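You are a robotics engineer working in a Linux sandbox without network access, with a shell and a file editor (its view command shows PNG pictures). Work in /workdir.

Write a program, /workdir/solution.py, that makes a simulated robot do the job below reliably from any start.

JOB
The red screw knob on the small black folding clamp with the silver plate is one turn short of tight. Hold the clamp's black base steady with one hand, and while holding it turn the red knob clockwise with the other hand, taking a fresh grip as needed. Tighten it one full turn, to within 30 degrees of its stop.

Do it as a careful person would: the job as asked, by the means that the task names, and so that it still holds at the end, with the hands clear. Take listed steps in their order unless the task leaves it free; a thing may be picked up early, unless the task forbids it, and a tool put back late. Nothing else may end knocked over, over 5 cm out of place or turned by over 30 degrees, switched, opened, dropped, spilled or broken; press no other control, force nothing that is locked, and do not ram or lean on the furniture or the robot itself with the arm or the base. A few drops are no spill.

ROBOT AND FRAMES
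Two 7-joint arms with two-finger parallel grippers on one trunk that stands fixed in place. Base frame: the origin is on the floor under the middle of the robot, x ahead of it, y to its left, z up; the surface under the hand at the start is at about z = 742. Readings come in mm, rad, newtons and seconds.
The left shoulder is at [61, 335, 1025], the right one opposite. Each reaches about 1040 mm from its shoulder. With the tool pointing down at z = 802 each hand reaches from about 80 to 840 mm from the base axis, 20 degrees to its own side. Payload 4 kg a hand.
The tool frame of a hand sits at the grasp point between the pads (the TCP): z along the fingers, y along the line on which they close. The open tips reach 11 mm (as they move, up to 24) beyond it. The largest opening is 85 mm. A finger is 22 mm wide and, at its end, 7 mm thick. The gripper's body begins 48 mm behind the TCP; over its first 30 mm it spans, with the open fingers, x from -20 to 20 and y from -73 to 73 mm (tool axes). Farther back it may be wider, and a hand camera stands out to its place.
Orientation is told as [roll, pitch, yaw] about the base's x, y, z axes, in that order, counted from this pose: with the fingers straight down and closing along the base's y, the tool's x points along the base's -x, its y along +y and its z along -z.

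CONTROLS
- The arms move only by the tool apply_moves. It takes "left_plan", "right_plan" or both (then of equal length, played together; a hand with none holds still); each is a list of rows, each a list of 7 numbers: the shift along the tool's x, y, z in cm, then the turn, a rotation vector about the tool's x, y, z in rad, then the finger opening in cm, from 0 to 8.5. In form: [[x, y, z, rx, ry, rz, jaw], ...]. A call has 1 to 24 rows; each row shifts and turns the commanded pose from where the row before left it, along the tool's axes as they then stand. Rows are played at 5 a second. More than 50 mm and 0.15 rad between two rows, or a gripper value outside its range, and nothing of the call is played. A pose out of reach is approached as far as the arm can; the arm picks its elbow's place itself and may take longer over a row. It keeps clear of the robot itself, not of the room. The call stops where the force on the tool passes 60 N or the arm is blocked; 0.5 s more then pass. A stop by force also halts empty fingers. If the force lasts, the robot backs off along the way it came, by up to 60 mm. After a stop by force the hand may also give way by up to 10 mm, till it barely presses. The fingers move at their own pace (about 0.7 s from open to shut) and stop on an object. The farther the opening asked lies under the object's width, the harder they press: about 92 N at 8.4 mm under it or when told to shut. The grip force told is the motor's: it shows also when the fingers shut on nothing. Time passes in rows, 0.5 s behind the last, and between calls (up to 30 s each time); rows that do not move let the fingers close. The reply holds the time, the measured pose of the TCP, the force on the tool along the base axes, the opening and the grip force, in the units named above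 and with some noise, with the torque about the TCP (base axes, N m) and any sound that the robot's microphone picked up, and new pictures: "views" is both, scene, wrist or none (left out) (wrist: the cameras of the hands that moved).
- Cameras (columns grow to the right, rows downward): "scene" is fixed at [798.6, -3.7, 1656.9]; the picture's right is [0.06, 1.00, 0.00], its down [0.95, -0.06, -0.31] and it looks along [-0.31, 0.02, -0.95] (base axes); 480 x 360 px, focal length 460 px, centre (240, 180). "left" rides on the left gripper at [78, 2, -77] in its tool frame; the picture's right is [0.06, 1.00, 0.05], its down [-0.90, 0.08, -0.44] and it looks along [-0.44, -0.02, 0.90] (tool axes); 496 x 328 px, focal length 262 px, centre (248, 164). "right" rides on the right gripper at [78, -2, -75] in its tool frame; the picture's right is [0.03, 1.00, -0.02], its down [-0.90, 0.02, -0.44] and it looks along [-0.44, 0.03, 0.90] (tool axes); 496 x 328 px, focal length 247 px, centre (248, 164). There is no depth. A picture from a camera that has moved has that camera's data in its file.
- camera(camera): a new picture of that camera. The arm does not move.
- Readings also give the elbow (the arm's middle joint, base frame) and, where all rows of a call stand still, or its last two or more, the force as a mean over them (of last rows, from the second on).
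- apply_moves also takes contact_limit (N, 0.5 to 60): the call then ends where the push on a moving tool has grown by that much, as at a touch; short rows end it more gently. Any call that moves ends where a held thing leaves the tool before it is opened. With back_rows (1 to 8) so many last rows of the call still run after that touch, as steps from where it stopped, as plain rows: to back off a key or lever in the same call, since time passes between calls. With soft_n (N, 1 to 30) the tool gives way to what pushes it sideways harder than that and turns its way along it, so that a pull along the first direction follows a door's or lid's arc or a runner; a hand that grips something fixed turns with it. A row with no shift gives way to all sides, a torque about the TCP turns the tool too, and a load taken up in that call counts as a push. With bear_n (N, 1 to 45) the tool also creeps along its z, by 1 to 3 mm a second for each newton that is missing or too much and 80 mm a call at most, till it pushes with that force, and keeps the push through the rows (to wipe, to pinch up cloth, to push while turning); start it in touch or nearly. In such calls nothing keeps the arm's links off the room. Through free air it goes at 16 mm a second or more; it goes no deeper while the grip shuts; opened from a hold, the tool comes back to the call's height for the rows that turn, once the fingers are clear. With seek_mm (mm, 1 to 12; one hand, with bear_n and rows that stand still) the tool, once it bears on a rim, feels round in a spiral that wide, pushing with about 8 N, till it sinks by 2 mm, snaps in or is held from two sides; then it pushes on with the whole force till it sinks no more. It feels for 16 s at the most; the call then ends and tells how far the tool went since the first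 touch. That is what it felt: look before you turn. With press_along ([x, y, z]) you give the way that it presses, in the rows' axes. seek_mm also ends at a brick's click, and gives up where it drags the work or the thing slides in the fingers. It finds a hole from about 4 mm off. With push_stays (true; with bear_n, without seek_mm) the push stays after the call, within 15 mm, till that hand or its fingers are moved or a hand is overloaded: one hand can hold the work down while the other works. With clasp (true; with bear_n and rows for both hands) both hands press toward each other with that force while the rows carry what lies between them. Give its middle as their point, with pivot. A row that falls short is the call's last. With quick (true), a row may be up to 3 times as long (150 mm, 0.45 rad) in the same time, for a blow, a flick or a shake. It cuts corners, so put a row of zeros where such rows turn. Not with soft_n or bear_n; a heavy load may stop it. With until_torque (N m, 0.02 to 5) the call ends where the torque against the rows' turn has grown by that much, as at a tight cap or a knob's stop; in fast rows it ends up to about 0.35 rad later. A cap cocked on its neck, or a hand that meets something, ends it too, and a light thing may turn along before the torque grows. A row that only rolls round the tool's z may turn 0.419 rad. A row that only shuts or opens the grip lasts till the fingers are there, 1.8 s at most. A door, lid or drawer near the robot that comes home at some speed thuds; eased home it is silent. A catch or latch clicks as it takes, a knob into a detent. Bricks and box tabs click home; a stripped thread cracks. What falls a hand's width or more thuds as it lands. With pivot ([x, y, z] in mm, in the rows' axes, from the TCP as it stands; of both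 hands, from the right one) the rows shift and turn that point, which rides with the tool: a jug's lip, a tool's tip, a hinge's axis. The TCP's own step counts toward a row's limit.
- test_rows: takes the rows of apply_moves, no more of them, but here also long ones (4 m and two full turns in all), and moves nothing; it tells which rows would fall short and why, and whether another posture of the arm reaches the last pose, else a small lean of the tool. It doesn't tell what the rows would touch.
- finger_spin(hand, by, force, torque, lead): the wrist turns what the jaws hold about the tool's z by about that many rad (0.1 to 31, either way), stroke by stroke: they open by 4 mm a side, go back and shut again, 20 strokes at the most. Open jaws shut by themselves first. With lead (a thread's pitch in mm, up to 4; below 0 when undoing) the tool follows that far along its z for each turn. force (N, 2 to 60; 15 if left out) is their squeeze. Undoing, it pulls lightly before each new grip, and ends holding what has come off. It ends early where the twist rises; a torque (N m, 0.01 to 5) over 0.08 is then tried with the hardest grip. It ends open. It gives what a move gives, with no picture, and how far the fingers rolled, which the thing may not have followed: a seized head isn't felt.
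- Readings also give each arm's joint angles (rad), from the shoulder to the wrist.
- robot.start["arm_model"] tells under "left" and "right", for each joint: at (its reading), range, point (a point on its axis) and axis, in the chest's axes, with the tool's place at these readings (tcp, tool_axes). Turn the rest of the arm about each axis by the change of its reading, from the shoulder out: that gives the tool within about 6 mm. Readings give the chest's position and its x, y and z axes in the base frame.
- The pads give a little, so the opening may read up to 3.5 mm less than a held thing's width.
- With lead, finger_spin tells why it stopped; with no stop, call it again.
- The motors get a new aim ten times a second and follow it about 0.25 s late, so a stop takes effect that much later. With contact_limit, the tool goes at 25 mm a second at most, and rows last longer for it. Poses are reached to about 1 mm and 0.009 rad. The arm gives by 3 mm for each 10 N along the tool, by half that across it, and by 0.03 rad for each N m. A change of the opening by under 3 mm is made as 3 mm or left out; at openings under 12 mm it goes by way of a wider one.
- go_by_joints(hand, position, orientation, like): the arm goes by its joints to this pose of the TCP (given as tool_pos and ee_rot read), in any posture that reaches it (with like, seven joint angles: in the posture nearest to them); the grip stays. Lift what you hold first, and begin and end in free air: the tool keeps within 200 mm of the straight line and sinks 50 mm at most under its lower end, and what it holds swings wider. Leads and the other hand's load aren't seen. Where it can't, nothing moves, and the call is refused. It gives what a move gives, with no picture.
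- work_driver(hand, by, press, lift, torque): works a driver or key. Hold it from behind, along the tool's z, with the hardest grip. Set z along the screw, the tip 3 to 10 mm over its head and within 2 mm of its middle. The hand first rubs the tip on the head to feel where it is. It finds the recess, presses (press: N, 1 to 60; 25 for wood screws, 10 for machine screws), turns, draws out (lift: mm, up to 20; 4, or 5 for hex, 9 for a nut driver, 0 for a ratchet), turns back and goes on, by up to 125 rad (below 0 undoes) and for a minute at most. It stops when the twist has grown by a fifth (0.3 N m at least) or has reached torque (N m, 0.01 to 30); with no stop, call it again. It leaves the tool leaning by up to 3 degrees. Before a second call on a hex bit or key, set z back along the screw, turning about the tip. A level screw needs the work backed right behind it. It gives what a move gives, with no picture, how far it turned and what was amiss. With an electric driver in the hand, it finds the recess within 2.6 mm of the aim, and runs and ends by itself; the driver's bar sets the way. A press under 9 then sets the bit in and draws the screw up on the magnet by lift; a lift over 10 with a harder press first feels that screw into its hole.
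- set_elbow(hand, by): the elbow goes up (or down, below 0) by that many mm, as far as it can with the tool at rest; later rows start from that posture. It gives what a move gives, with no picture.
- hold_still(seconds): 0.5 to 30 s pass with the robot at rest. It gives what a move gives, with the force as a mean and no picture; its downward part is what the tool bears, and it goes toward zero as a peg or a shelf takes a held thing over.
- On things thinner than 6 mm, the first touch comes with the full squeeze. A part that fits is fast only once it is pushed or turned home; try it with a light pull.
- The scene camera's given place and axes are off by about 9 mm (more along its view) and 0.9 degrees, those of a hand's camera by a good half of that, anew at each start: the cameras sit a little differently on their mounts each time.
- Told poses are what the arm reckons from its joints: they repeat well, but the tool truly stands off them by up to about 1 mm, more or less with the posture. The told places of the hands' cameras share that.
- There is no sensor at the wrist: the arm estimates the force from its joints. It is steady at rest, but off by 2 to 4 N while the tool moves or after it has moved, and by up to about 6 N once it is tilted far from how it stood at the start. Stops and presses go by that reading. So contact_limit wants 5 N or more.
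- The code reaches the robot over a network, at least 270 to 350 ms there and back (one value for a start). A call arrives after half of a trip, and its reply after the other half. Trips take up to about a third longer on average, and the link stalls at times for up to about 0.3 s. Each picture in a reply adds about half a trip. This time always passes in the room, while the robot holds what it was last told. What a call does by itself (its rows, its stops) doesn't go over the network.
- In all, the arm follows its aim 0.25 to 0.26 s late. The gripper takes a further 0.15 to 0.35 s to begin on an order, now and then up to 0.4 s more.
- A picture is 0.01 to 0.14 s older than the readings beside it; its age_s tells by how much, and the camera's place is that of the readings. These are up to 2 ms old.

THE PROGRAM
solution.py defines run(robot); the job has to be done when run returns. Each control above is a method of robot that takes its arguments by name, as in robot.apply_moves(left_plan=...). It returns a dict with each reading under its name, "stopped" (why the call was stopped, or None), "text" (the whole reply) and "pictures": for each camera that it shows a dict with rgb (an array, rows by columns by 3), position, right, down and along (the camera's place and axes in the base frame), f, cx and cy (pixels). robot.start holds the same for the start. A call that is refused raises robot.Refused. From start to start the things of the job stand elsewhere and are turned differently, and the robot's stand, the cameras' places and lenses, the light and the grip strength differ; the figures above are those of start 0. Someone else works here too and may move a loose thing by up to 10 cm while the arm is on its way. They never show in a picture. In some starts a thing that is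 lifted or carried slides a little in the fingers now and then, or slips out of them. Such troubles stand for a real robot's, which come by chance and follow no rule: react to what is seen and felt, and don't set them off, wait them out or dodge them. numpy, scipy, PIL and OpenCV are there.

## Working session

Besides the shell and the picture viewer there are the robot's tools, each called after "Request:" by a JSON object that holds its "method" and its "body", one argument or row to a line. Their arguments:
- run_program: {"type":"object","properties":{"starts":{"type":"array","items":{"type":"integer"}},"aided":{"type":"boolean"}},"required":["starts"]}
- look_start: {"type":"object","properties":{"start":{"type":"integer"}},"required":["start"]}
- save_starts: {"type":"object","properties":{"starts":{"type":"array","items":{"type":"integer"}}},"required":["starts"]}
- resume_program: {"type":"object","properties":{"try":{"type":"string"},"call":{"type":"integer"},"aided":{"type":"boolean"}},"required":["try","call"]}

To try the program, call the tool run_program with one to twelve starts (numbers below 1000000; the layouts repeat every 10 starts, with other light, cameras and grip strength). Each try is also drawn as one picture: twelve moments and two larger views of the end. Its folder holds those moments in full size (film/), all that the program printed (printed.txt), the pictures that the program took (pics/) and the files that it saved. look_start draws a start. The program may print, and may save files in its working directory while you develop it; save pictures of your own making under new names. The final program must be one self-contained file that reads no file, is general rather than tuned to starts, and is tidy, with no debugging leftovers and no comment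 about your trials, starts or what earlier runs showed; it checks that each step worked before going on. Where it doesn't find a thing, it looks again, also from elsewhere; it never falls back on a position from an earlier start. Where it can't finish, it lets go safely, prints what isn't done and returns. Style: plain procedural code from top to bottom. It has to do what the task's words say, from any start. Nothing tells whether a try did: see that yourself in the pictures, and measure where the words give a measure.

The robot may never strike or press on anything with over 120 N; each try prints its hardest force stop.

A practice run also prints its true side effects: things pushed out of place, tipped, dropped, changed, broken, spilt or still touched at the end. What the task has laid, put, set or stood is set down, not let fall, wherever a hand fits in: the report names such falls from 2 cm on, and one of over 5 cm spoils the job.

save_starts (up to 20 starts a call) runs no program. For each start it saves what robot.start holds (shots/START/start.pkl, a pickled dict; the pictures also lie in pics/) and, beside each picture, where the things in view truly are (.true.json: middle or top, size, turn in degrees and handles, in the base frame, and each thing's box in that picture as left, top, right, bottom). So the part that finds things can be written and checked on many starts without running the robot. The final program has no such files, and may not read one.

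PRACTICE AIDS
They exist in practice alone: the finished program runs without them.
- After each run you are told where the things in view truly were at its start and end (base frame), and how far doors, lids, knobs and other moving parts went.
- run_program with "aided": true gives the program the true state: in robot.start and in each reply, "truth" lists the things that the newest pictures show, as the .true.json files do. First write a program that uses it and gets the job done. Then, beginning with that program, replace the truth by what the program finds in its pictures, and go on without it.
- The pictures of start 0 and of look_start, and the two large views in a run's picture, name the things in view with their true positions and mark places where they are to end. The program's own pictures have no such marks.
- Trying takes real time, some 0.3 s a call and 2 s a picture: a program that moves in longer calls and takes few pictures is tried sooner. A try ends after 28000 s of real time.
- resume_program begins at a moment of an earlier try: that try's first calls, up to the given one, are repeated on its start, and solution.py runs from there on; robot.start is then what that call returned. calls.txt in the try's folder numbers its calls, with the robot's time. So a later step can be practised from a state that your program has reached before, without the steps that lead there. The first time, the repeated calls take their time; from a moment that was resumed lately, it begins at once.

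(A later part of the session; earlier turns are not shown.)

View /workdir/runs/009_start7/film.png

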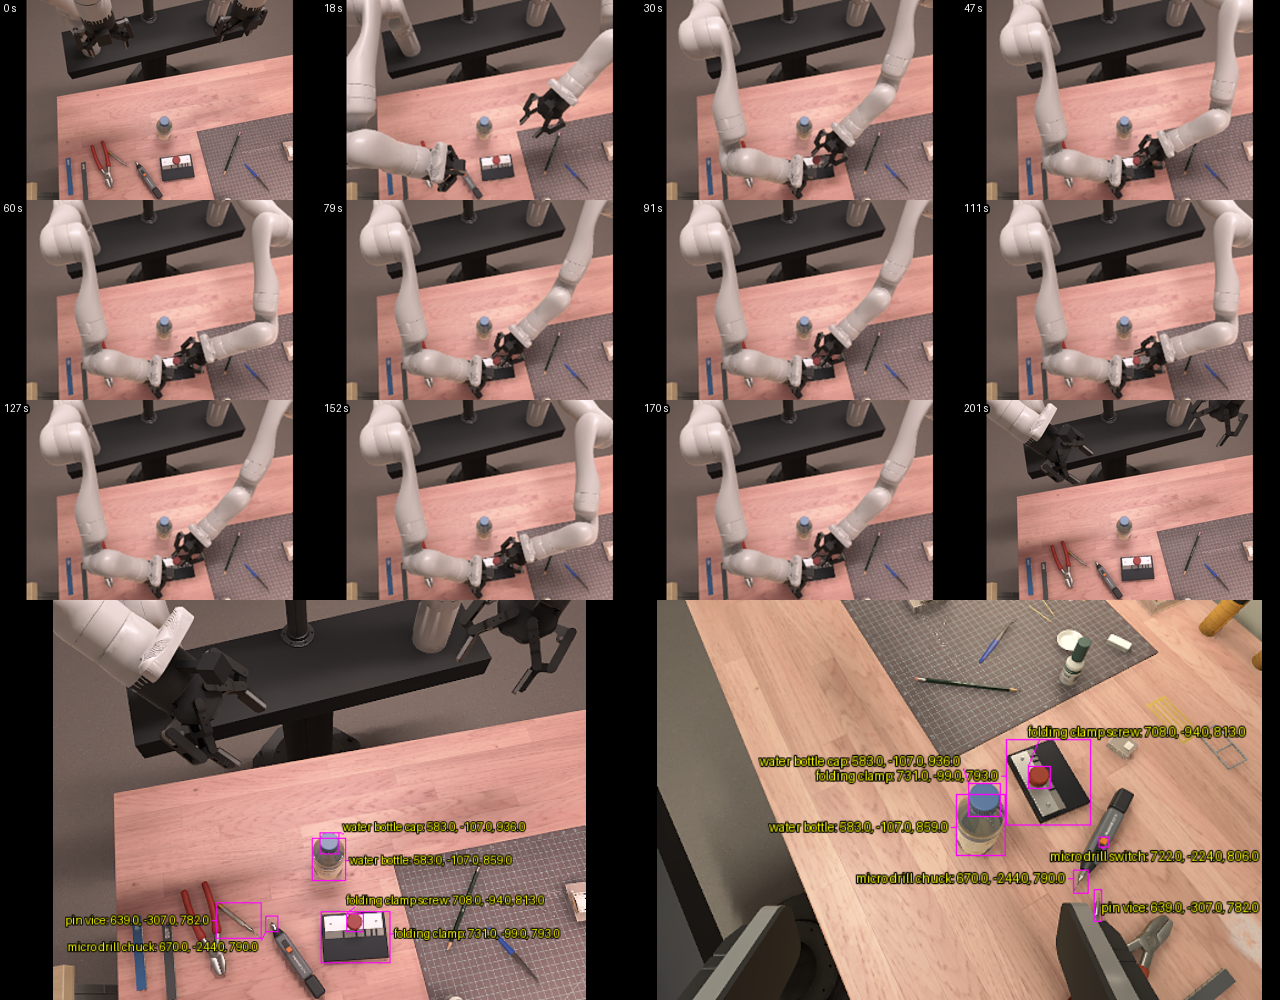

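```bash
cd /workdir && cat -n dev/main.py
```

```text
     1	"""Hold the folding clamp's base down with one hand and tighten its red knob with the other.
     2	
     3	Lengths are in mm and angles in rad. A pose is [x, y, z, roll, pitch, yaw, finger opening].
     4	A step that does not work out raises RuntimeError; the hands then withdraw and look again.
     5	"""
     6	import cv2
     7	import numpy as np
     8	from scipy.spatial.distance import cdist
     9	from scipy.spatial.transform import Rotation
    10	
    11	HANDS = ("left", "right")
    12	SIDE = {"left": 1.0, "right": -1.0}
    13	UP = np.array([0.0, 0.0, 1.0])
    14	FINGERS_DOWN = np.diag([-1.0, 1.0, -1.0])
    15	FINGER_TIP = 24.0
    16	FINGER_HALF_WIDTH = 11.0
    17	GRASP_AHEAD = 15.0
    18	
    19	# Proportions of the things; their common scale is measured in the pictures.
    20	KNOB_WIDTH, KNOB_HEIGHT = 29.5, 11.0
    21	KNOB_OVER_BASE, KNOB_OVER_TABLE = 24.0, 36.0
    22	KNOB_TO_BARE_BASE = 46.0
    23	CAP_WIDTH, CAP_HEIGHT, CAP_OVER_TABLE = 32.0, 16.0, 152.0
    24	BOTTLE_RADIUS = 32.0
    25	
    26	HOVER = 45.0
    27	STROKE = np.radians(30)
    28	OPEN_JAW = 48.0
    29	HOLD_FORCE = 18.0
    30	GRIP_FORCE = 28.0
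    31	STOP_TORQUE = 0.2
    32	LEAST_TURN, MOST_TURN = np.radians(335), np.radians(600)
    33	VIEW_SHIFTS = ((0, 0), (20, 0), (50, -60), (50, 60), (-30, 0), (90, -120), (90, 120))
    34	
    35	
    36	# Poses
    37	
    38	def spin(angle):
    39	    return Rotation.from_rotvec(np.multiply.outer(angle, UP)).as_matrix()
    40	
    41	
    42	def wrapped(angle):
    43	    return (angle + np.pi) % (2 * np.pi) - np.pi
    44	
    45	
    46	def tool_axes(poses):
    47	    return Rotation.from_euler("xyz", poses[..., 3:6]).as_matrix() @ FINGERS_DOWN
    48	
    49	
    50	def read_pose(state, hand):
    51	    return np.r_[state[hand + "_tool_pos"], state[hand + "_ee_rot"], state[hand + "_width"]]
    52	
    53	
    54	def raised(poses, by):
    55	    return poses + np.array([0, 0, by, 0, 0, 0, 0])
    56	
    57	
    58	def pose_at(point, offset, pitch, yaw, jaw):
    59	    """The pose that brings a spot of the tool, given by its offset from the TCP, to a point."""
    60	    pose = np.array([0, 0, 0, 0, pitch, yaw, jaw], float)
    61	    pose[:3] = point - tool_axes(pose) @ offset
    62	    return pose
    63	
    64	
    65	def grasp_pose(clamp, grasp, turn=0.0, jaw=OPEN_JAW):
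    66	    """Pads on both sides of the knob, swung clockwise about its axis by turn."""
    67	    pitch, yaw = grasp
    68	    return pose_at(clamp["knob"], [0, 0, GRASP_AHEAD], pitch, yaw - turn, jaw)
    69	
    70	
    71	def press_pose(clamp, press):
    72	    """Both shut fingertips on the bare half of the base."""
    73	    along, pitch, yaw = press
    74	    spot = clamp["knob"] + clamp["scale"] * spin(clamp["yaw"]) @ [along, -KNOB_TO_BARE_BASE, -KNOB_OVER_BASE]
    75	    return pose_at(spot, [-FINGER_HALF_WIDTH * np.sign(pitch), 0, FINGER_TIP], pitch, yaw, 0)
    76	
    77	
    78	def way_down(poses, lift):
    79	    """Three poses that lead from above everything on the table to just over the work."""
    80	    top = raised(poses, lift)
    81	    top[..., :2] -= 150 * tool_axes(poses)[..., :2, 2]
    82	    return list(np.linspace(top, raised(poses, HOVER), 3))
    83	
    84	
    85	# The robot's shape and reach
    86	
    87	def hand_balls(poses):
    88	    """For each pose, balls [x, y, z, radius] that cover fingers, gripper, camera and wrist."""
    89	    half = poses[0, 6] / 2
    90	    balls = []
    91	    for x, y, z, radius in ((0, half + 3, 12, 14), (0, half + 5, -6, 15), (0, half + 15, -26, 20),
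    92	                            (0, half / 2 + 31, -48, 25), (0, 44, -72, 27), (55, 25, -165, 32)):
    93	        balls += [[x, y, z, radius], [x, -y, z, radius]]
    94	    balls += [[0, 0, -70, 34], [0, 0, -100, 42], [0, 0, -135, 48], [0, 0, -180, 50], [0, 0, -225, 54],
    95	              [0, 0, -270, 66], [0, 0, -310, 72], [-42, 0, -97, 30], [78, 0, -77, 24], [55, 0, -100, 22]]
    96	    balls = np.tile(np.array(balls, float), (len(poses), 1, 1))
    97	    balls[..., :3] = balls[..., :3] @ tool_axes(poses).transpose(0, 2, 1) + poses[:, None, :3]
    98	    return balls
    99	
   100	
   101	def arm_frames(start, hand, joints):
   102	    """Joint places, joint axes, TCP and tool axes for many sets of joint angles at once."""
   103	    arm = start["arm_model"][hand]
   104	    turn = np.tile(np.array(start["chest axes"]).T, (len(joints), 1, 1))
   105	    shift = np.tile(np.array(start["chest position"], float), (len(joints), 1))
   106	    points, axes = [], []
   107	    for j in range(7):
   108	        points.append(turn @ arm["point"][j] + shift)
   109	        axes.append(turn @ arm["axis"][j])
   110	        step = Rotation.from_rotvec(axes[j] * (joints[:, j:j + 1] - arm["at"][j]))
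   111	        turn, shift = step.as_matrix() @ turn, step.apply(shift - points[j]) + points[j]
   112	    return np.stack(points, 1), np.stack(axes, 1), turn @ arm["tcp"] + shift, turn @ np.array(arm["tool_axes"]).T
   113	
   114	
   115	def solve_arm(start, hand, joints, poses, rounds):
   116	    """Joint angles for the poses, the joints' places, and the slack to the nearest limit (-1: out of reach)."""
   117	    low, high = np.array(start["arm_model"][hand]["range"]).T
   118	    for _ in range(rounds):
   119	        points, axes, tcp, tool = arm_frames(start, hand, joints)
   120	        twist = Rotation.from_matrix(tool_axes(poses) @ tool.transpose(0, 2, 1)).as_rotvec()
   121	        error = np.hstack([(poses[:, :3] - tcp) / 300, twist])
   122	        effects = np.concatenate([np.cross(axes, tcp[:, None] - points) / 300, axes], 2)
   123	        step = effects @ np.linalg.solve(effects.transpose(0, 2, 1) @ effects + 0.002 * np.eye(6), error[..., None])
   124	        joints = np.clip(joints + np.clip(step[..., 0], -0.4, 0.4), low, high)
   125	    slack = np.minimum(joints - low, high - joints).min(1)
   126	    return joints, points, np.where(np.linalg.norm(error, axis=1) < 0.01, slack, -1.0)
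   127	
   128	
   129	# Seeing
   130	
   131	def ray(picture, pixel):
   132	    way = (picture["along"] + (pixel[0] + 0.5 - picture["cx"]) / picture["f"] * picture["right"]
   133	           + (pixel[1] + 0.5 - picture["cy"]) / picture["f"] * picture["down"])
   134	    return way / np.linalg.norm(way)
   135	
   136	
   137	def project(picture, points):
   138	    """The points' pixels, and the pixels per mm at their depth."""
   139	    local = (points - picture["position"]) @ np.array([picture["right"], picture["down"], picture["along"]]).T
   140	    zoom = picture["f"] / np.maximum(local[..., 2:], 1.0)
   141	    pixels = local[..., :2] * zoom + [picture["cx"] - 0.5, picture["cy"] - 0.5]
   142	    return pixels.astype(np.float32), zoom[..., 0]
   143	
   144	
   145	def at_height(sighting, height):
   146	    return sighting["eye"] + sighting["ray"] * (height - sighting["eye"][2]) / sighting["ray"][2]
   147	
   148	
   149	def log_colours(picture):
   150	    return cv2.split(np.log(cv2.GaussianBlur(picture["rgb"].astype(np.float32), (0, 0), 0.8) + 15))
   151	
   152	
   153	def round_things(picture, tint, levels, width, height):
   154	    """Tinted blobs shaped like a short upright cylinder, each with the range at which it has that size."""
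   155	    rim = spin(np.radians(np.arange(0, 360, 15)))[:, :, 0] * width / 2
   156	    cylinder = np.vstack([rim + UP * height / 2, rim - UP * height / 2])
   157	    found = []
   158	    for level in levels:
   159	        mask = cv2.morphologyEx((tint > level).astype(np.uint8), cv2.MORPH_OPEN, np.ones((3, 3), np.uint8))
   160	        for outline in cv2.findContours(mask, cv2.RETR_EXTERNAL, cv2.CHAIN_APPROX_SIMPLE)[0]:
   161	            hull = cv2.convexHull(outline).astype(np.float32)
   162	            moments = cv2.moments(hull)
   163	            area = moments["m00"]
   164	            if area < 30 or cv2.contourArea(outline) < 0.8 * area:
   165	                continue
   166	            way = ray(picture, (moments["m10"] / area, moments["m01"] / area))
   167	            distance = 300.0
   168	            for _ in range(3):
   169	                model = cv2.convexHull(project(picture, picture["position"] + distance * way + cylinder)[0])
   170	                distance *= np.sqrt(cv2.contourArea(model) / area)
   171	            likeness = cv2.intersectConvexConvex(model, hull)[0] / area
   172	            if likeness > 0.86 and way[2] < -0.25:
   173	                found.append({"eye": picture["position"], "ray": way, "range": distance, "likeness": likeness})
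   174	    return sorted(found, key=lambda thing: -thing["likeness"])
   175	
   176	
   177	def grey_without_hands(picture, state):
   178	    grey = cv2.GaussianBlur(picture["rgb"][..., :2].astype(np.float32).mean(2), (0, 0), 0.7)
   179	    for hand in HANDS:
   180	        balls = hand_balls(read_pose(state, hand)[None])[0]
   181	        balls = balls[(balls[:, :3] - picture["position"]) @ picture["along"] > 1.5 * balls[:, 3]]
   182	        for pixel, zoom, radius in zip(*project(picture, balls[:, :3]), balls[:, 3]):
   183	            cv2.circle(grey, (int(pixel[0]), int(pixel[1])), int(0.8 * zoom * radius), np.nan, -1)
   184	    return grey
   185	
   186	
   187	def clamp_scores(picture, grey, knob, yaws):
   188	    """For each yaw, how well black base, silver plate and table explain the picture around a knob (0 to 1)."""
   189	    base, plate, table = 0, 1, 2
   190	    along, across = np.meshgrid(np.arange(-70, 71, 4.0), np.arange(-74, 31, 4.0))
   191	    beside_knob = np.hypot(along, across) > 20
   192	    along, across = along[beside_knob], across[beside_knob]
   193	    part = np.where((abs(along) < 60) & (abs(across + 22) < 42), base, table)
   194	    part[(abs(along) < 56) & (abs(across + 4) < 20)] = plate
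   195	    points = np.c_[along, across, np.choose(part, [0, 4, -4]) - KNOB_OVER_BASE]
   196	    pixels = project(picture, knob + points @ spin(yaws).transpose(0, 2, 1))[0]
   197	    values = np.ma.masked_invalid(cv2.remap(grey, pixels, None, cv2.INTER_LINEAR, borderValue=np.nan))
   198	    values = np.ma.minimum(values, 0.8 * values[:, part == table].mean())
   199	    means = np.ma.stack([values[:, part == each].mean(1) for each in (base, plate, table)], 1)
   200	    misfit = ((values - means[:, part]) ** 2).mean(1) / (values.var(1) + 4)
   201	    base_is_dark = (means[:, base] < means[:, plate]) & (means[:, base] < 0.85 * means[:, table])
   202	    return ((1 - misfit) * base_is_dark * (values.count(1) > len(part) / 3)).filled(0)
   203	
   204	
   205	def sight_knobs(picture):
   206	    red, green, blue = log_colours(picture)
   207	    redness = red - green - 0.5 * np.maximum(green - blue, 0)
   208	    return round_things(picture, redness, (0.2, 0.28, 0.38, 0.5, 0.7), KNOB_WIDTH, KNOB_HEIGHT)
   209	
   210	
   211	def sight_clamp(picture, state):
   212	    """The red knob that has the clamp around it, with the clamp's yaw; None if there is none."""
   213	    grey = grey_without_hands(picture, state)
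   214	    best, best_score, tried = None, 0.3, []
   215	    for knob in sight_knobs(picture):
   216	        if any(np.linalg.norm(knob["ray"] - way) * knob["range"] < 5 for way in tried):
   217	            continue
   218	        tried.append(knob["ray"])
   219	        yaw, distance = 0.0, knob["range"]
   220	        for turns, stretches in ((np.arange(0, 360, 5), np.linspace(0.8, 1.1, 6)),
   221	                                 (np.linspace(-5, 5, 21), np.linspace(0.94, 1.06, 13))):
   222	            yaws, distances = yaw + np.radians(turns), distance * stretches
   223	            scores = np.array([clamp_scores(picture, grey, knob["eye"] + each * knob["ray"], yaws)
   224	                               for each in distances])
   225	            row, column = np.unravel_index(scores.argmax(), scores.shape)
   226	            yaw, distance = yaws[column], distances[row]
   227	        if scores.max() > best_score:
   228	            best_score = scores.max()
   229	            best = {**knob, "range": distance, "yaw": yaw, "score": best_score}
   230	    return best
   231	
   232	
   233	def locate_clamp(sightings):
   234	    """Knob place, yaw and scale of the clamp, from sightings by at least two cameras."""
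   235	    if len(sightings) < 2:
   236	        raise RuntimeError("the clamp was not seen by two cameras")
   237	    weights = np.array([each["score"] ** 2 for each in sightings])
   238	    sideways = [(np.eye(3) - np.outer(each["ray"], each["ray"])) / each["range"] ** 2 for each in sightings]
   239	    knob = np.linalg.solve(sum(sideways), sum(flat @ each["eye"] for flat, each in zip(sideways, sightings)))
   240	    scale = np.average([np.linalg.norm(knob - each["eye"]) / each["range"] for each in sightings], weights=weights)
   241	    heading = np.average([np.exp(1j * each["yaw"]) for each in sightings], weights=weights)
   242	    miss = max(np.linalg.norm(at_height(each, knob[2]) - knob) / each["range"] for each in sightings)
   243	    if miss > 0.06 or abs(heading) < 0.98 or not 0.8 < scale < 1.2:
   244	        raise RuntimeError("the cameras disagree about the clamp")
   245	    return {"knob": knob, "yaw": np.angle(heading), "scale": scale}
   246	
   247	
   248	def locate_bottles(pictures, clamp):
   249	    """[x, y, top] of the bottles on the table, found by their blue caps."""
   250	    height = clamp["knob"][2] + (CAP_OVER_TABLE - KNOB_OVER_TABLE) * clamp["scale"]
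   251	    places, weights = np.zeros((0, 3)), np.zeros(0)
   252	    for picture in pictures:
   253	        red, _, blue = log_colours(picture)
   254	        for cap in round_things(picture, blue - red, np.arange(-0.1, 0.7, 0.08), CAP_WIDTH, CAP_HEIGHT):
   255	            place = at_height(cap, height)
   256	            if 0.8 < cap["range"] * clamp["scale"] / np.linalg.norm(place - cap["eye"]) < 1.35:
   257	                places = np.vstack([places, place])
   258	                weights = np.append(weights, (cap["ray"][2] ** 2 / cap["range"]) ** 2)
   259	    bottles = []
   260	    while len(places):
   261	        near = max(cdist(places, places) < 35, key=np.sum)
   262	        if near.sum() >= 3:
   263	            bottles.append(np.average(places[near], 0, weights[near]) + UP * CAP_HEIGHT)
   264	        places, weights = places[~near], weights[~near]
   265	    return bottles
   266	
   267	
   268	def take_picture(robot, camera):
   269	    return robot.camera(camera=camera)["pictures"][camera]
   270	
   271	
   272	# Planning
   273	
   274	def room_gap(balls, clamp, bottles):
   275	    """The least distance of each set of balls from the bottles and from low things on the table."""
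   276	    table = clamp["knob"][2] - KNOB_OVER_TABLE * clamp["scale"]
   277	    beside_clamp = np.linalg.norm(balls[..., :2] - clamp["knob"][:2], axis=-1) > 60
   278	    gap = np.where(beside_clamp, 3 * (balls[..., 2] - balls[..., 3] - table - 25), np.inf)
< truncated lines 280-309 >
   309	    return np.where((room > 12) & (slack > 0.05), cost, np.inf), swept
   310	
   311	
   312	def plan_hands(start, state, clamp, bottles):
   313	    """Choose which hand turns and how each leans: within reach and clear of the other hand and the bottles."""
   314	    lift = max([clamp["knob"][2] + 130] + [top for _, _, top in bottles]) + 60 - clamp["knob"][2]
   315	    yaws = np.radians(np.arange(0, 331, 10))
   316	    plan, least = None, np.inf
   317	    for turner, holder in (HANDS, HANDS[::-1]):
   318	        grasps = [(pitch, SIDE[turner] * yaw + STROKE / 2)
   319	                  for pitch in np.radians(np.arange(-20, 51, 10)) for yaw in yaws]
   320	        presses = [(along, pitch, SIDE[holder] * yaw)
   321	                   for along in (-42, 0, 42) for pitch in np.radians([-22, -10, 10, 22, 34, 45, 54]) for yaw in yaws]
   322	        strokes = [np.array([grasp_pose(clamp, grasp, turn) for grasp in grasps]) for turn in (0, STROKE / 2, STROKE)]
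   323	        holds = [np.array([press_pose(clamp, press) for press in presses])]
   324	        turn_cost, turn_swept = rate_paths(start, state, turner, strokes, lift, clamp, bottles)
   325	        hold_cost, hold_swept = rate_paths(start, state, holder, holds, lift, clamp, bottles)
   326	        for t in np.argsort(turn_cost):
   327	            rivals = np.flatnonzero(turn_cost[t] + hold_cost < least)
   328	            if not len(rivals):
   329	                break
   330	            at_work = np.array([turn_swept[t, -3:] + [0, 0, by, 0] for by in (0, HOVER / 2, HOVER)])
   331	            gaps = [ball_gap(hold_swept[rivals, -1], at_work), ball_gap(hold_swept[rivals, -2], at_work[-1])]
   332	            gaps += [ball_gap(hold_swept[rivals, k], turn_swept[t, k]) for k in range(hold_swept.shape[1] - 2)]
   333	            gap = np.min(gaps, 0)
   334	            cost = np.where(gap > 4, turn_cost[t] + hold_cost[rivals] + np.exp((20 - gap) / 7), np.inf)
   335	            if cost.min() < least:
   336	                least = cost.min()
   337	                plan = {"turner": turner, "holder": holder, "lift": lift,
   338	                        "grasp": grasps[t], "press": presses[rivals[cost.argmin()]]}
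   339	    if plan is None:
   340	        raise RuntimeError("there is no safe way for both hands to reach the clamp")
   341	    return plan
   342	
   343	
   344	# Moving
   345	
   346	def pause_rows(jaw, count):
   347	    return [[0, 0, 0, 0, 0, 0, float(jaw) / 10]] * count
   348	
   349	
   350	def miss_of(state, hand, goal):
   351	    """How far a hand stands from a pose, as a step of the pose."""
   352	    miss = read_pose(state, hand) - goal
   353	    return np.r_[miss[:3], wrapped(miss[3:6]), 0]
   354	
   355	
   356	def glide(robot, aim, goals, step=25.0, turn_step=0.1, **options):
   357	    """Move hands from their commanded poses (aim, kept up to date here) toward goals; also tell if they arrived."""
   358	    count = max(max(np.linalg.norm((goal - aim[hand])[:3]) / step, np.linalg.norm((goal - aim[hand])[3:6]) / turn_step)
   359	                for hand, goal in goals.items())
   360	    plans = {}
   361	    for hand, goal in goals.items():
   362	        poses = np.linspace(aim[hand], goal, int(count) + 2)
   363	        to_tool = Rotation.from_matrix(tool_axes(poses[:-1])).inv()
   364	        shifts = to_tool.apply(np.diff(poses[:, :3], axis=0))
   365	        turns = (to_tool * Rotation.from_matrix(tool_axes(poses[1:]))).as_rotvec()
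   366	        plans[hand + "_plan"] = np.c_[shifts / 10, turns, np.full(len(turns), goal[6] / 10)].tolist()
   367	    for first in range(0, int(count) + 1, 24):
   368	        state = robot.apply_moves(**{name: rows[first:first + 24] for name, rows in plans.items()}, **options)
   369	        if state["stopped"]:
   370	            break
   371	    arrived = True
   372	    for hand, goal in goals.items():
   373	        miss = miss_of(state, hand, goal)
   374	        there = not state["stopped"] and np.linalg.norm(miss[:3]) < 6 and np.linalg.norm(miss[3:]) < 0.06
   375	        aim[hand] = goal if there else goal + miss
   376	        arrived = arrived and there
   377	    return state, arrived
   378	
   379	
   380	def reach(robot, aim, goals, **options):
   381	    state, arrived = glide(robot, aim, goals, **options)
   382	    if not arrived:
   383	        raise RuntimeError(f"a hand did not arrive ({state['stopped'] or 'it fell short'})")
   384	    return state
   385	
   386	
   387	def set_jaw(robot, aim, hand, jaw):
   388	    aim[hand] = np.r_[aim[hand][:6], jaw]
   389	    return robot.apply_moves(**{hand + "_plan": pause_rows(jaw, 3)})
   390	
   391	
   392	# The steps of the job
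   393	
   394	def take_viewpoint(robot, aim, shift):
   395	    """Bring both hands high over the near table edge, elbows up and cameras facing the work."""
   396	    tools = np.array([robot.start[hand + "_tool_pos"] for hand in HANDS])
   397	    refusal = None
   398	    for hand in HANDS:
   399	        pose = np.array([470 + shift[0], tools[:, 1].mean() / 2 + SIDE[hand] * 180 + shift[1], tools[:, 2].max(),
   400	                         0, np.radians(45), SIDE[hand] * np.radians(125), 85])
   401	        elbow_up = np.array([[0.0, 0.1, -0.1, 1.8, -0.6, 0.9, 1.0]])
   402	        joints = solve_arm(robot.start, hand, elbow_up, pose[None], 20)[0][0]
   403	        try:
   404	            state = robot.go_by_joints(hand=hand, position=pose[:3].tolist(), orientation=pose[3:6].tolist(),
   405	                                       like=joints.tolist())
   406	            aim[hand] = pose + miss_of(state, hand, pose)
   407	        except robot.Refused as reason:
   408	            refusal = reason
   409	    if refusal:
   410	        raise RuntimeError(f"a hand could not take its viewpoint ({refusal})")
   411	    return state
   412	
   413	
   414	def survey(robot, state):
   415	    pictures = [take_picture(robot, camera) for camera in ("scene", *HANDS)]
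   416	    sightings = [sight_clamp(picture, state) for picture in pictures]
   417	    clamp = locate_clamp([each for each in sightings if each])
   418	    # The knob serves as a landmark that takes out most of each camera's mounting error.
   419	    for picture, sighting in zip(pictures, sightings):
   420	        if sighting:
   421	            picture["position"] = picture["position"] + clamp["knob"] - at_height(sighting, clamp["knob"][2])
   422	    return clamp, locate_bottles(pictures, clamp)
   423	
   424	
   425	def look_again(robot, state, cameras, clamp, tolerance):
   426	    """Where the first camera that sees the clamp has it now; it must not have gone farther than tolerance."""
   427	    for camera in cameras:
   428	        sighting = sight_clamp(take_picture(robot, camera), state)
   429	        if sighting:
   430	            knob = at_height(sighting, clamp["knob"][2])
   431	            if np.linalg.norm(knob - clamp["knob"]) > tolerance or abs(wrapped(sighting["yaw"] - clamp["yaw"])) > 0.15:
   432	                raise RuntimeError("the clamp has moved")
   433	            return {"knob": knob, "yaw": sighting["yaw"]}
   434	    raise RuntimeError("the clamp is out of sight")
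   435	
   436	
   437	def approach(robot, aim, trail, plan, clamp):
   438	    """Lower both hands in stages to just over the clamp, following it by eye."""
   439	    turner, holder = plan["turner"], plan["holder"]
   440	    planned = dict(clamp)
   441	    for stage in range(3):
   442	        work = {turner: grasp_pose(clamp, plan["grasp"]), holder: press_pose(clamp, plan["press"])}
   443	        trail.append(dict(aim))
   444	        state = reach(robot, aim, {hand: way_down(pose, plan["lift"])[stage] for hand, pose in work.items()})
   445	        clamp.update(look_again(robot, state, (turner, holder, "scene"), planned, 25))
   446	
   447	
   448	def see_knob(robot, hand, clamp):
   449	    """Where a hand's camera has the knob from close by."""
   450	    places = [at_height(knob, clamp["knob"][2]) for knob in sight_knobs(take_picture(robot, hand))]
   451	    places = [place for place in places if np.linalg.norm(place - clamp["knob"]) < 20]
   452	    if not places:
   453	        raise RuntimeError("the knob is not under the hand")
   454	    return np.mean(places[:3], 0)
   455	
   456	
   457	def centre_on_knob(robot, aim, plan, clamp):
   458	    """Swing the turning hand over the knob to tell the knob's place from its camera's offset; return the offset."""
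   459	    seen = []
   460	    for turn in (0, STROKE, 0):
   461	        reach(robot, aim, {plan["turner"]: raised(grasp_pose(clamp, plan["grasp"], turn), HOVER)})
   462	        seen.append(see_knob(robot, plan["turner"], clamp))
   463	    unswung = (seen[0] + seen[2]) / 2
   464	    offset = np.linalg.lstsq(np.eye(3) - spin(-STROKE), unswung - seen[1], rcond=1e-6)[0]
   465	    if np.linalg.norm(seen[0] - seen[2]) > 3 or np.linalg.norm(offset) > 25:
   466	        raise RuntimeError("the clamp is not at rest")
   467	    clamp["knob"] = unswung - offset
   468	    return offset
   469	
   470	
   471	def hold_base(robot, aim, plan, clamp):
   472	    """Set the shut fingertips on the black base and leave them pressing it down."""
   473	    holder = plan["holder"]
   474	    pose = press_pose(clamp, plan["press"])
   475	    reach(robot, aim, {holder: raised(pose, 25)}, step=8)
   476	    state, arrived = glide(robot, aim, {holder: raised(pose, -25)}, step=2.1, contact_limit=7)
   477	    if arrived:
   478	        raise RuntimeError("the holding hand felt no base")
   479	    state = robot.apply_moves(**{holder + "_plan": pause_rows(0, 10)}, bear_n=HOLD_FORCE,
   480	                              press_along=(-UP @ tool_axes(pose)).tolist(), push_stays=True)
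   481	    height_error = miss_of(state, holder, pose)[2] + 1.5
   482	    if state[holder + "_force"][2] < HOLD_FORCE / 2 or abs(height_error) > 20:
   483	        raise RuntimeError("the holding hand does not bear on the base")
   484	    clamp["knob"] = clamp["knob"] + UP * height_error
   485	
   486	
   487	def grip_knob(robot, aim, hand, clamp, jaw):
   488	    """Shut the fingers on the knob; return the opening that squeezes it firmly but not hard."""
   489	    for _ in range(3):
   490	        state = set_jaw(robot, aim, hand, jaw)
   491	        force = state[hand + "_grip_force"]
   492	        if force > GRIP_FORCE / 2 and abs(state[hand + "_width"] - KNOB_WIDTH * clamp["scale"]) < 4:
   493	            return state, jaw + (force - GRIP_FORCE) / 12
   494	        jaw -= 3
   495	    raise RuntimeError("the fingers did not get hold of the knob")
   496	
   497	
   498	def turn_stroke(robot, aim, plan, clamp):
   499	    """Turn the gripped knob clockwise; return the angle gained and whether the knob kept resisting."""
   500	    turner = plan["turner"]
   501	    end = grasp_pose(clamp, plan["grasp"], STROKE, aim[turner][6])
   502	    gained, resisted = 0.0, 0
   503	    for _ in range(6):
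   504	        state, arrived = glide(robot, aim, {turner: end}, turn_step=0.045, until_torque=STOP_TORQUE)
   505	        before, gained = gained, STROKE - miss_of(state, turner, end)[5]
   506	        if not state["stopped"]:
   507	            break
   508	        if "torque" not in state["stopped"]:
   509	            raise RuntimeError(f"the turning hand was stopped ({state['stopped']})")
   510	        resisted = resisted + 1 if gained - before < np.radians(5) else 1
   511	        if resisted == 2:
   512	            return gained, True
   513	    return gained, False
   514	
   515	
   516	def tighten(robot, aim, plan, clamp, offset, progress):
   517	    """Turn the knob grip by grip until it has come to its stop."""
   518	    turner, holder = plan["turner"], plan["holder"]
   519	    clamp["knob"] = see_knob(robot, turner, clamp) - offset
   520	    reach(robot, aim, {turner: raised(grasp_pose(clamp, plan["grasp"]), 25)}, step=8)
   521	    jaw = KNOB_WIDTH * clamp["scale"] - 3.5
   522	    early_stops = 0
   523	    while progress["turned"] < MOST_TURN and early_stops < 3:
   524	        reach(robot, aim, {turner: grasp_pose(clamp, plan["grasp"])}, step=5, contact_limit=12)
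   525	        knob = see_knob(robot, turner, clamp) - offset
   526	        if np.linalg.norm(knob - clamp["knob"]) > 3.5:
   527	            clamp["knob"] = knob
   528	            reach(robot, aim, {turner: grasp_pose(clamp, plan["grasp"])}, step=5, contact_limit=12)
   529	        state, jaw = grip_knob(robot, aim, turner, clamp, jaw)
   530	        if state[holder + "_force"][2] < HOLD_FORCE / 2:
   531	            raise RuntimeError("the hold on the base was lost")
   532	        gained, resists = turn_stroke(robot, aim, plan, clamp)
   533	        progress["turned"] += gained
   534	        set_jaw(robot, aim, turner, OPEN_JAW)
   535	        if resists and progress["turned"] > LEAST_TURN:
   536	            return
   537	        early_stops = early_stops + 1 if resists else 0
   538	    raise RuntimeError("the knob did not come to its stop after one turn")
   539	
   540	
   541	def withdraw(robot, aim, trail, plan, clamp):
   542	    """Let go of the knob, then of the base, and go back the way the hands came."""
   543	    set_jaw(robot, aim, plan["turner"], OPEN_JAW)
   544	    work = {plan["turner"]: grasp_pose(clamp, plan["grasp"]), plan["holder"]: press_pose(clamp, plan["press"])}
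   545	    for hand, pose in work.items():
   546	        for _ in range(2):
   547	            rise = pose[2] + HOVER - aim[hand][2]
   548	            if rise > 5:
   549	                glide(robot, aim, {hand: raised(aim[hand], rise)}, step=8)
   550	    for goals in reversed(trail):
   551	        glide(robot, aim, goals)
   552	
   553	
   554	def run(robot):
   555	    aim, progress = {}, {"turned": 0.0}
   556	    for shift in VIEW_SHIFTS:
   557	        trail, trouble = [], None
   558	        try:
   559	            state = take_viewpoint(robot, aim, shift)
   560	            clamp, bottles = survey(robot, state)
   561	            plan = plan_hands(robot.start, state, clamp, bottles)
   562	            approach(robot, aim, trail, plan, clamp)
   563	            offset = centre_on_knob(robot, aim, plan, clamp)
   564	            hold_base(robot, aim, plan, clamp)
   565	            tighten(robot, aim, plan, clamp, offset, progress)
   566	        except (RuntimeError, robot.Refused) as reason:
   567	            trouble = reason
   568	            print(f"Backing off: {trouble}.")
   569	        if trail:
   570	            withdraw(robot, aim, trail, plan, clamp)
   571	        if trouble is None:
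   572	            print(f"Done: the knob came to its stop after {np.degrees(progress['turned']):.0f} degrees.")
   573	            return
   574	    print(f"Not done: the knob is not tight, it was turned by {np.degrees(progress['turned']):.0f} degrees; {trouble}.")
```

```bash
cd /workdir && cat dev/log.py && cat dev/mc.py && cat dev/sheet.py && ls runs shots | head -80
```

```text
# ---- development logging ----
import pickle as _pk
np.set_printoptions(suppress=True,linewidth=220,precision=2)
_LOG=[];_S={};_PICS=[]
def _L(*a): _LOG.append(' '.join(str(x) for x in a))
def _truth(): return {o['name']:o for o in _S.get('truth',[])}
class _Proxy:
    def __init__(s,r): s._r=r; s.start=r.start; s.Refused=r.Refused; _S.update(r.start)
    def __getattr__(s,n):
        def f(**k):
            st=getattr(s._r,n)(**k); _S.update(st); T=_truth()
            if n=='camera':
                _PICS.append(dict(cam=k['camera'],pic=dict(st['pictures'][k['camera']]),fn=_S.get('fn'),state={a:b for a,b in _S.items() if a not in('pictures','text')})); return st
            for h in HANDS:
                if h+'_plan' in k or k.get('hand')==h:
                    p=read_pose(st,h);kn=T.get('folding clamp screw',{})
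                    _L('  ',st['time'],h[0],np.r_[p[:3],np.degrees(p[3:6])].round(1),'F',st[h+'_force'],'Mz',st[h+'_moment'][2],'w',st[h+'_width'],st[h+'_grip_force'],kn.get('now',''),kn.get('handles',''),T.get('folding clamp',{}).get('yaw',''),(st['stopped'] or '')[:60],[l for l in st['text'].split('\n') if 'sound' in l or 'heard' in l or 'short' in l] or '')
            return st
        return f
def _wrap(n):
    g=globals()[n]
    def f(*a,**k):
        _S['fn']=n
        try: r=g(*a,**k)
        except Exception as e: _L(n,'RAISED',e); raise
        if n=='plan_hands': _L(n,r['turner'],np.degrees(r['grasp']).round(),r['press'][0],np.degrees(r['press'][1:]).round())
        elif n in('hold_base','centre_on_knob'): _L(n,r,a[3])
        elif n=='turn_stroke': _L(n,round(np.degrees(r[0]),1),r[1],'holdF',_S[a[2]['holder']+'_force'])
        else: _L(n,r)
        return r
    globals()[n]=f
for _n in 'survey plan_hands look_again see_knob centre_on_knob hold_base turn_stroke tighten'.split(): _wrap(_n)
_run=run
def run(robot):
    try: _run(_Proxy(robot))
    finally:
        open('log.txt','w').write('\n'.join(_LOG).replace('np.float64','').replace('array','')+'\n'); _pk.dump(_PICS,open('pics.pkl','wb'))
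src=open('dev/main.py').read().replace('"lift": lift,','"lift": lift, "cost": least, "gap": gap[cost.argmin()], "room": (room_gap(turn_swept[t],clamp,bottles).min(), room_gap(hold_swept[rivals[cost.argmin()]],clamp,bottles).min()),')
exec(src)
import pickle,json,time,sys
np.set_printoptions(suppress=True,linewidth=200)
def load(s):
    st=pickle.load(open(f'shots/{s}/start.pkl','rb'))
    T={o['name']:o for c in ('scene','left','right') for o in json.load(open(f'shots/{s}/pics/000_{c}.true.json'))['things']}
    clamp=dict(knob=np.array(T['folding clamp screw']['handles'][0]),yaw=np.radians(T['folding clamp']['yaw']),scale=T['folding clamp']['size'][0]/120)
    cap=T['water bottle cap'];b=[np.array([*cap['centre'][:2],cap['foot_top_z'][1]+8])]
    class R:
        start=st;Refused=KeyError;state=dict(st)
        def go_by_joints(s,hand,position,orientation,like):
            s.state.update({hand+'_tool_pos':position,hand+'_ee_rot':orientation,hand+'_joint angles':like});return s.state
    return st,take_viewpoint(R(),{},(0,0)),clamp,b
def tryplan(st,state,clamp,b):
    try: return plan_hands(st,state,clamp,b)
    except RuntimeError: return None
def fmt(p): return p and f"{p['cost']:.1f} {p['turner']} {np.degrees(p['grasp']).round()} {p['press'][0]} {np.degrees(p['press'][1:]).round()} gap {p['gap']:.0f} room {np.round(p['room'])}"
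if len(sys.argv)<2:
    for s in range(10):
        a=load(s);t=time.time();p=tryplan(*a);print(s,round(time.time()-t,1),fmt(p))
else:
    rng=np.random.default_rng(int(sys.argv[2]));n=0;bad=0;costs=[]
    while n<int(sys.argv[3]):
        s=rng.integers(10);st,state,clamp,b=load(s)
        if sys.argv[1]=='yaw':
            c=clamp['knob']-spin(clamp['yaw'])@[0,22,0];clamp['yaw']=rng.uniform(-np.pi,np.pi);clamp['knob']=c+spin(clamp['yaw'])@[0,22,0]+np.r_[rng.normal(0,10,2),0]
        else:
            clamp['knob']=clamp['knob']+spin(rng.uniform(0,6.283))@[rng.uniform(40,100),0,0];clamp['yaw']+=rng.normal(0,0.1)
        l=spin(-clamp['yaw'])@(b[0]-clamp['knob'])/clamp['scale']+[0,22,0]
        d=np.hypot(max(abs(l[0])-60,0),max(abs(l[1])-42,0))-29
        if d<5: continue
        n+=1;p=tryplan(st,state,clamp,b)
        if not p: bad+=1;print(s,clamp['knob'].round(),round(np.degrees(clamp['yaw'])),'bottle',(b[0]-clamp['knob']).round(),'gap',round(d))
        else: costs.append(p['cost'])
    print(sys.argv[1],'fail',bad,'of',n,np.percentile(costs,[50,75,90,97]).round(1))
import sys,cv2,numpy as np
out,cols,scale=sys.argv[1],int(sys.argv[2]),float(sys.argv[3])
ims=[cv2.resize(cv2.imread(f),None,fx=scale,fy=scale,interpolation=cv2.INTER_CUBIC if scale>1 else cv2.INTER_AREA) for f in sys.argv[4:]]
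h=max(i.shape[0] for i in ims);w=max(i.shape[1] for i in ims)
S=np.zeros((h*((len(ims)+cols-1)//cols),w*cols,3),np.uint8)
for n,i in enumerate(ims): S[n//cols*h:n//cols*h+i.shape[0],n%cols*w:n%cols*w+i.shape[1]]=i
cv2.imwrite(out,S)
runs:
002_start9
003_start4
004_start8
005_start8
006_start8
007_start8
009_start0
009_start7
009_start9

shots:
0
1
10
11
12
13
14
15
16
17
18
19
2
20
21
22
23
24
25
26
27
28
29
3
30
31
32
33
34
35
36
37
38
39
4
5
6
7
8
9
```

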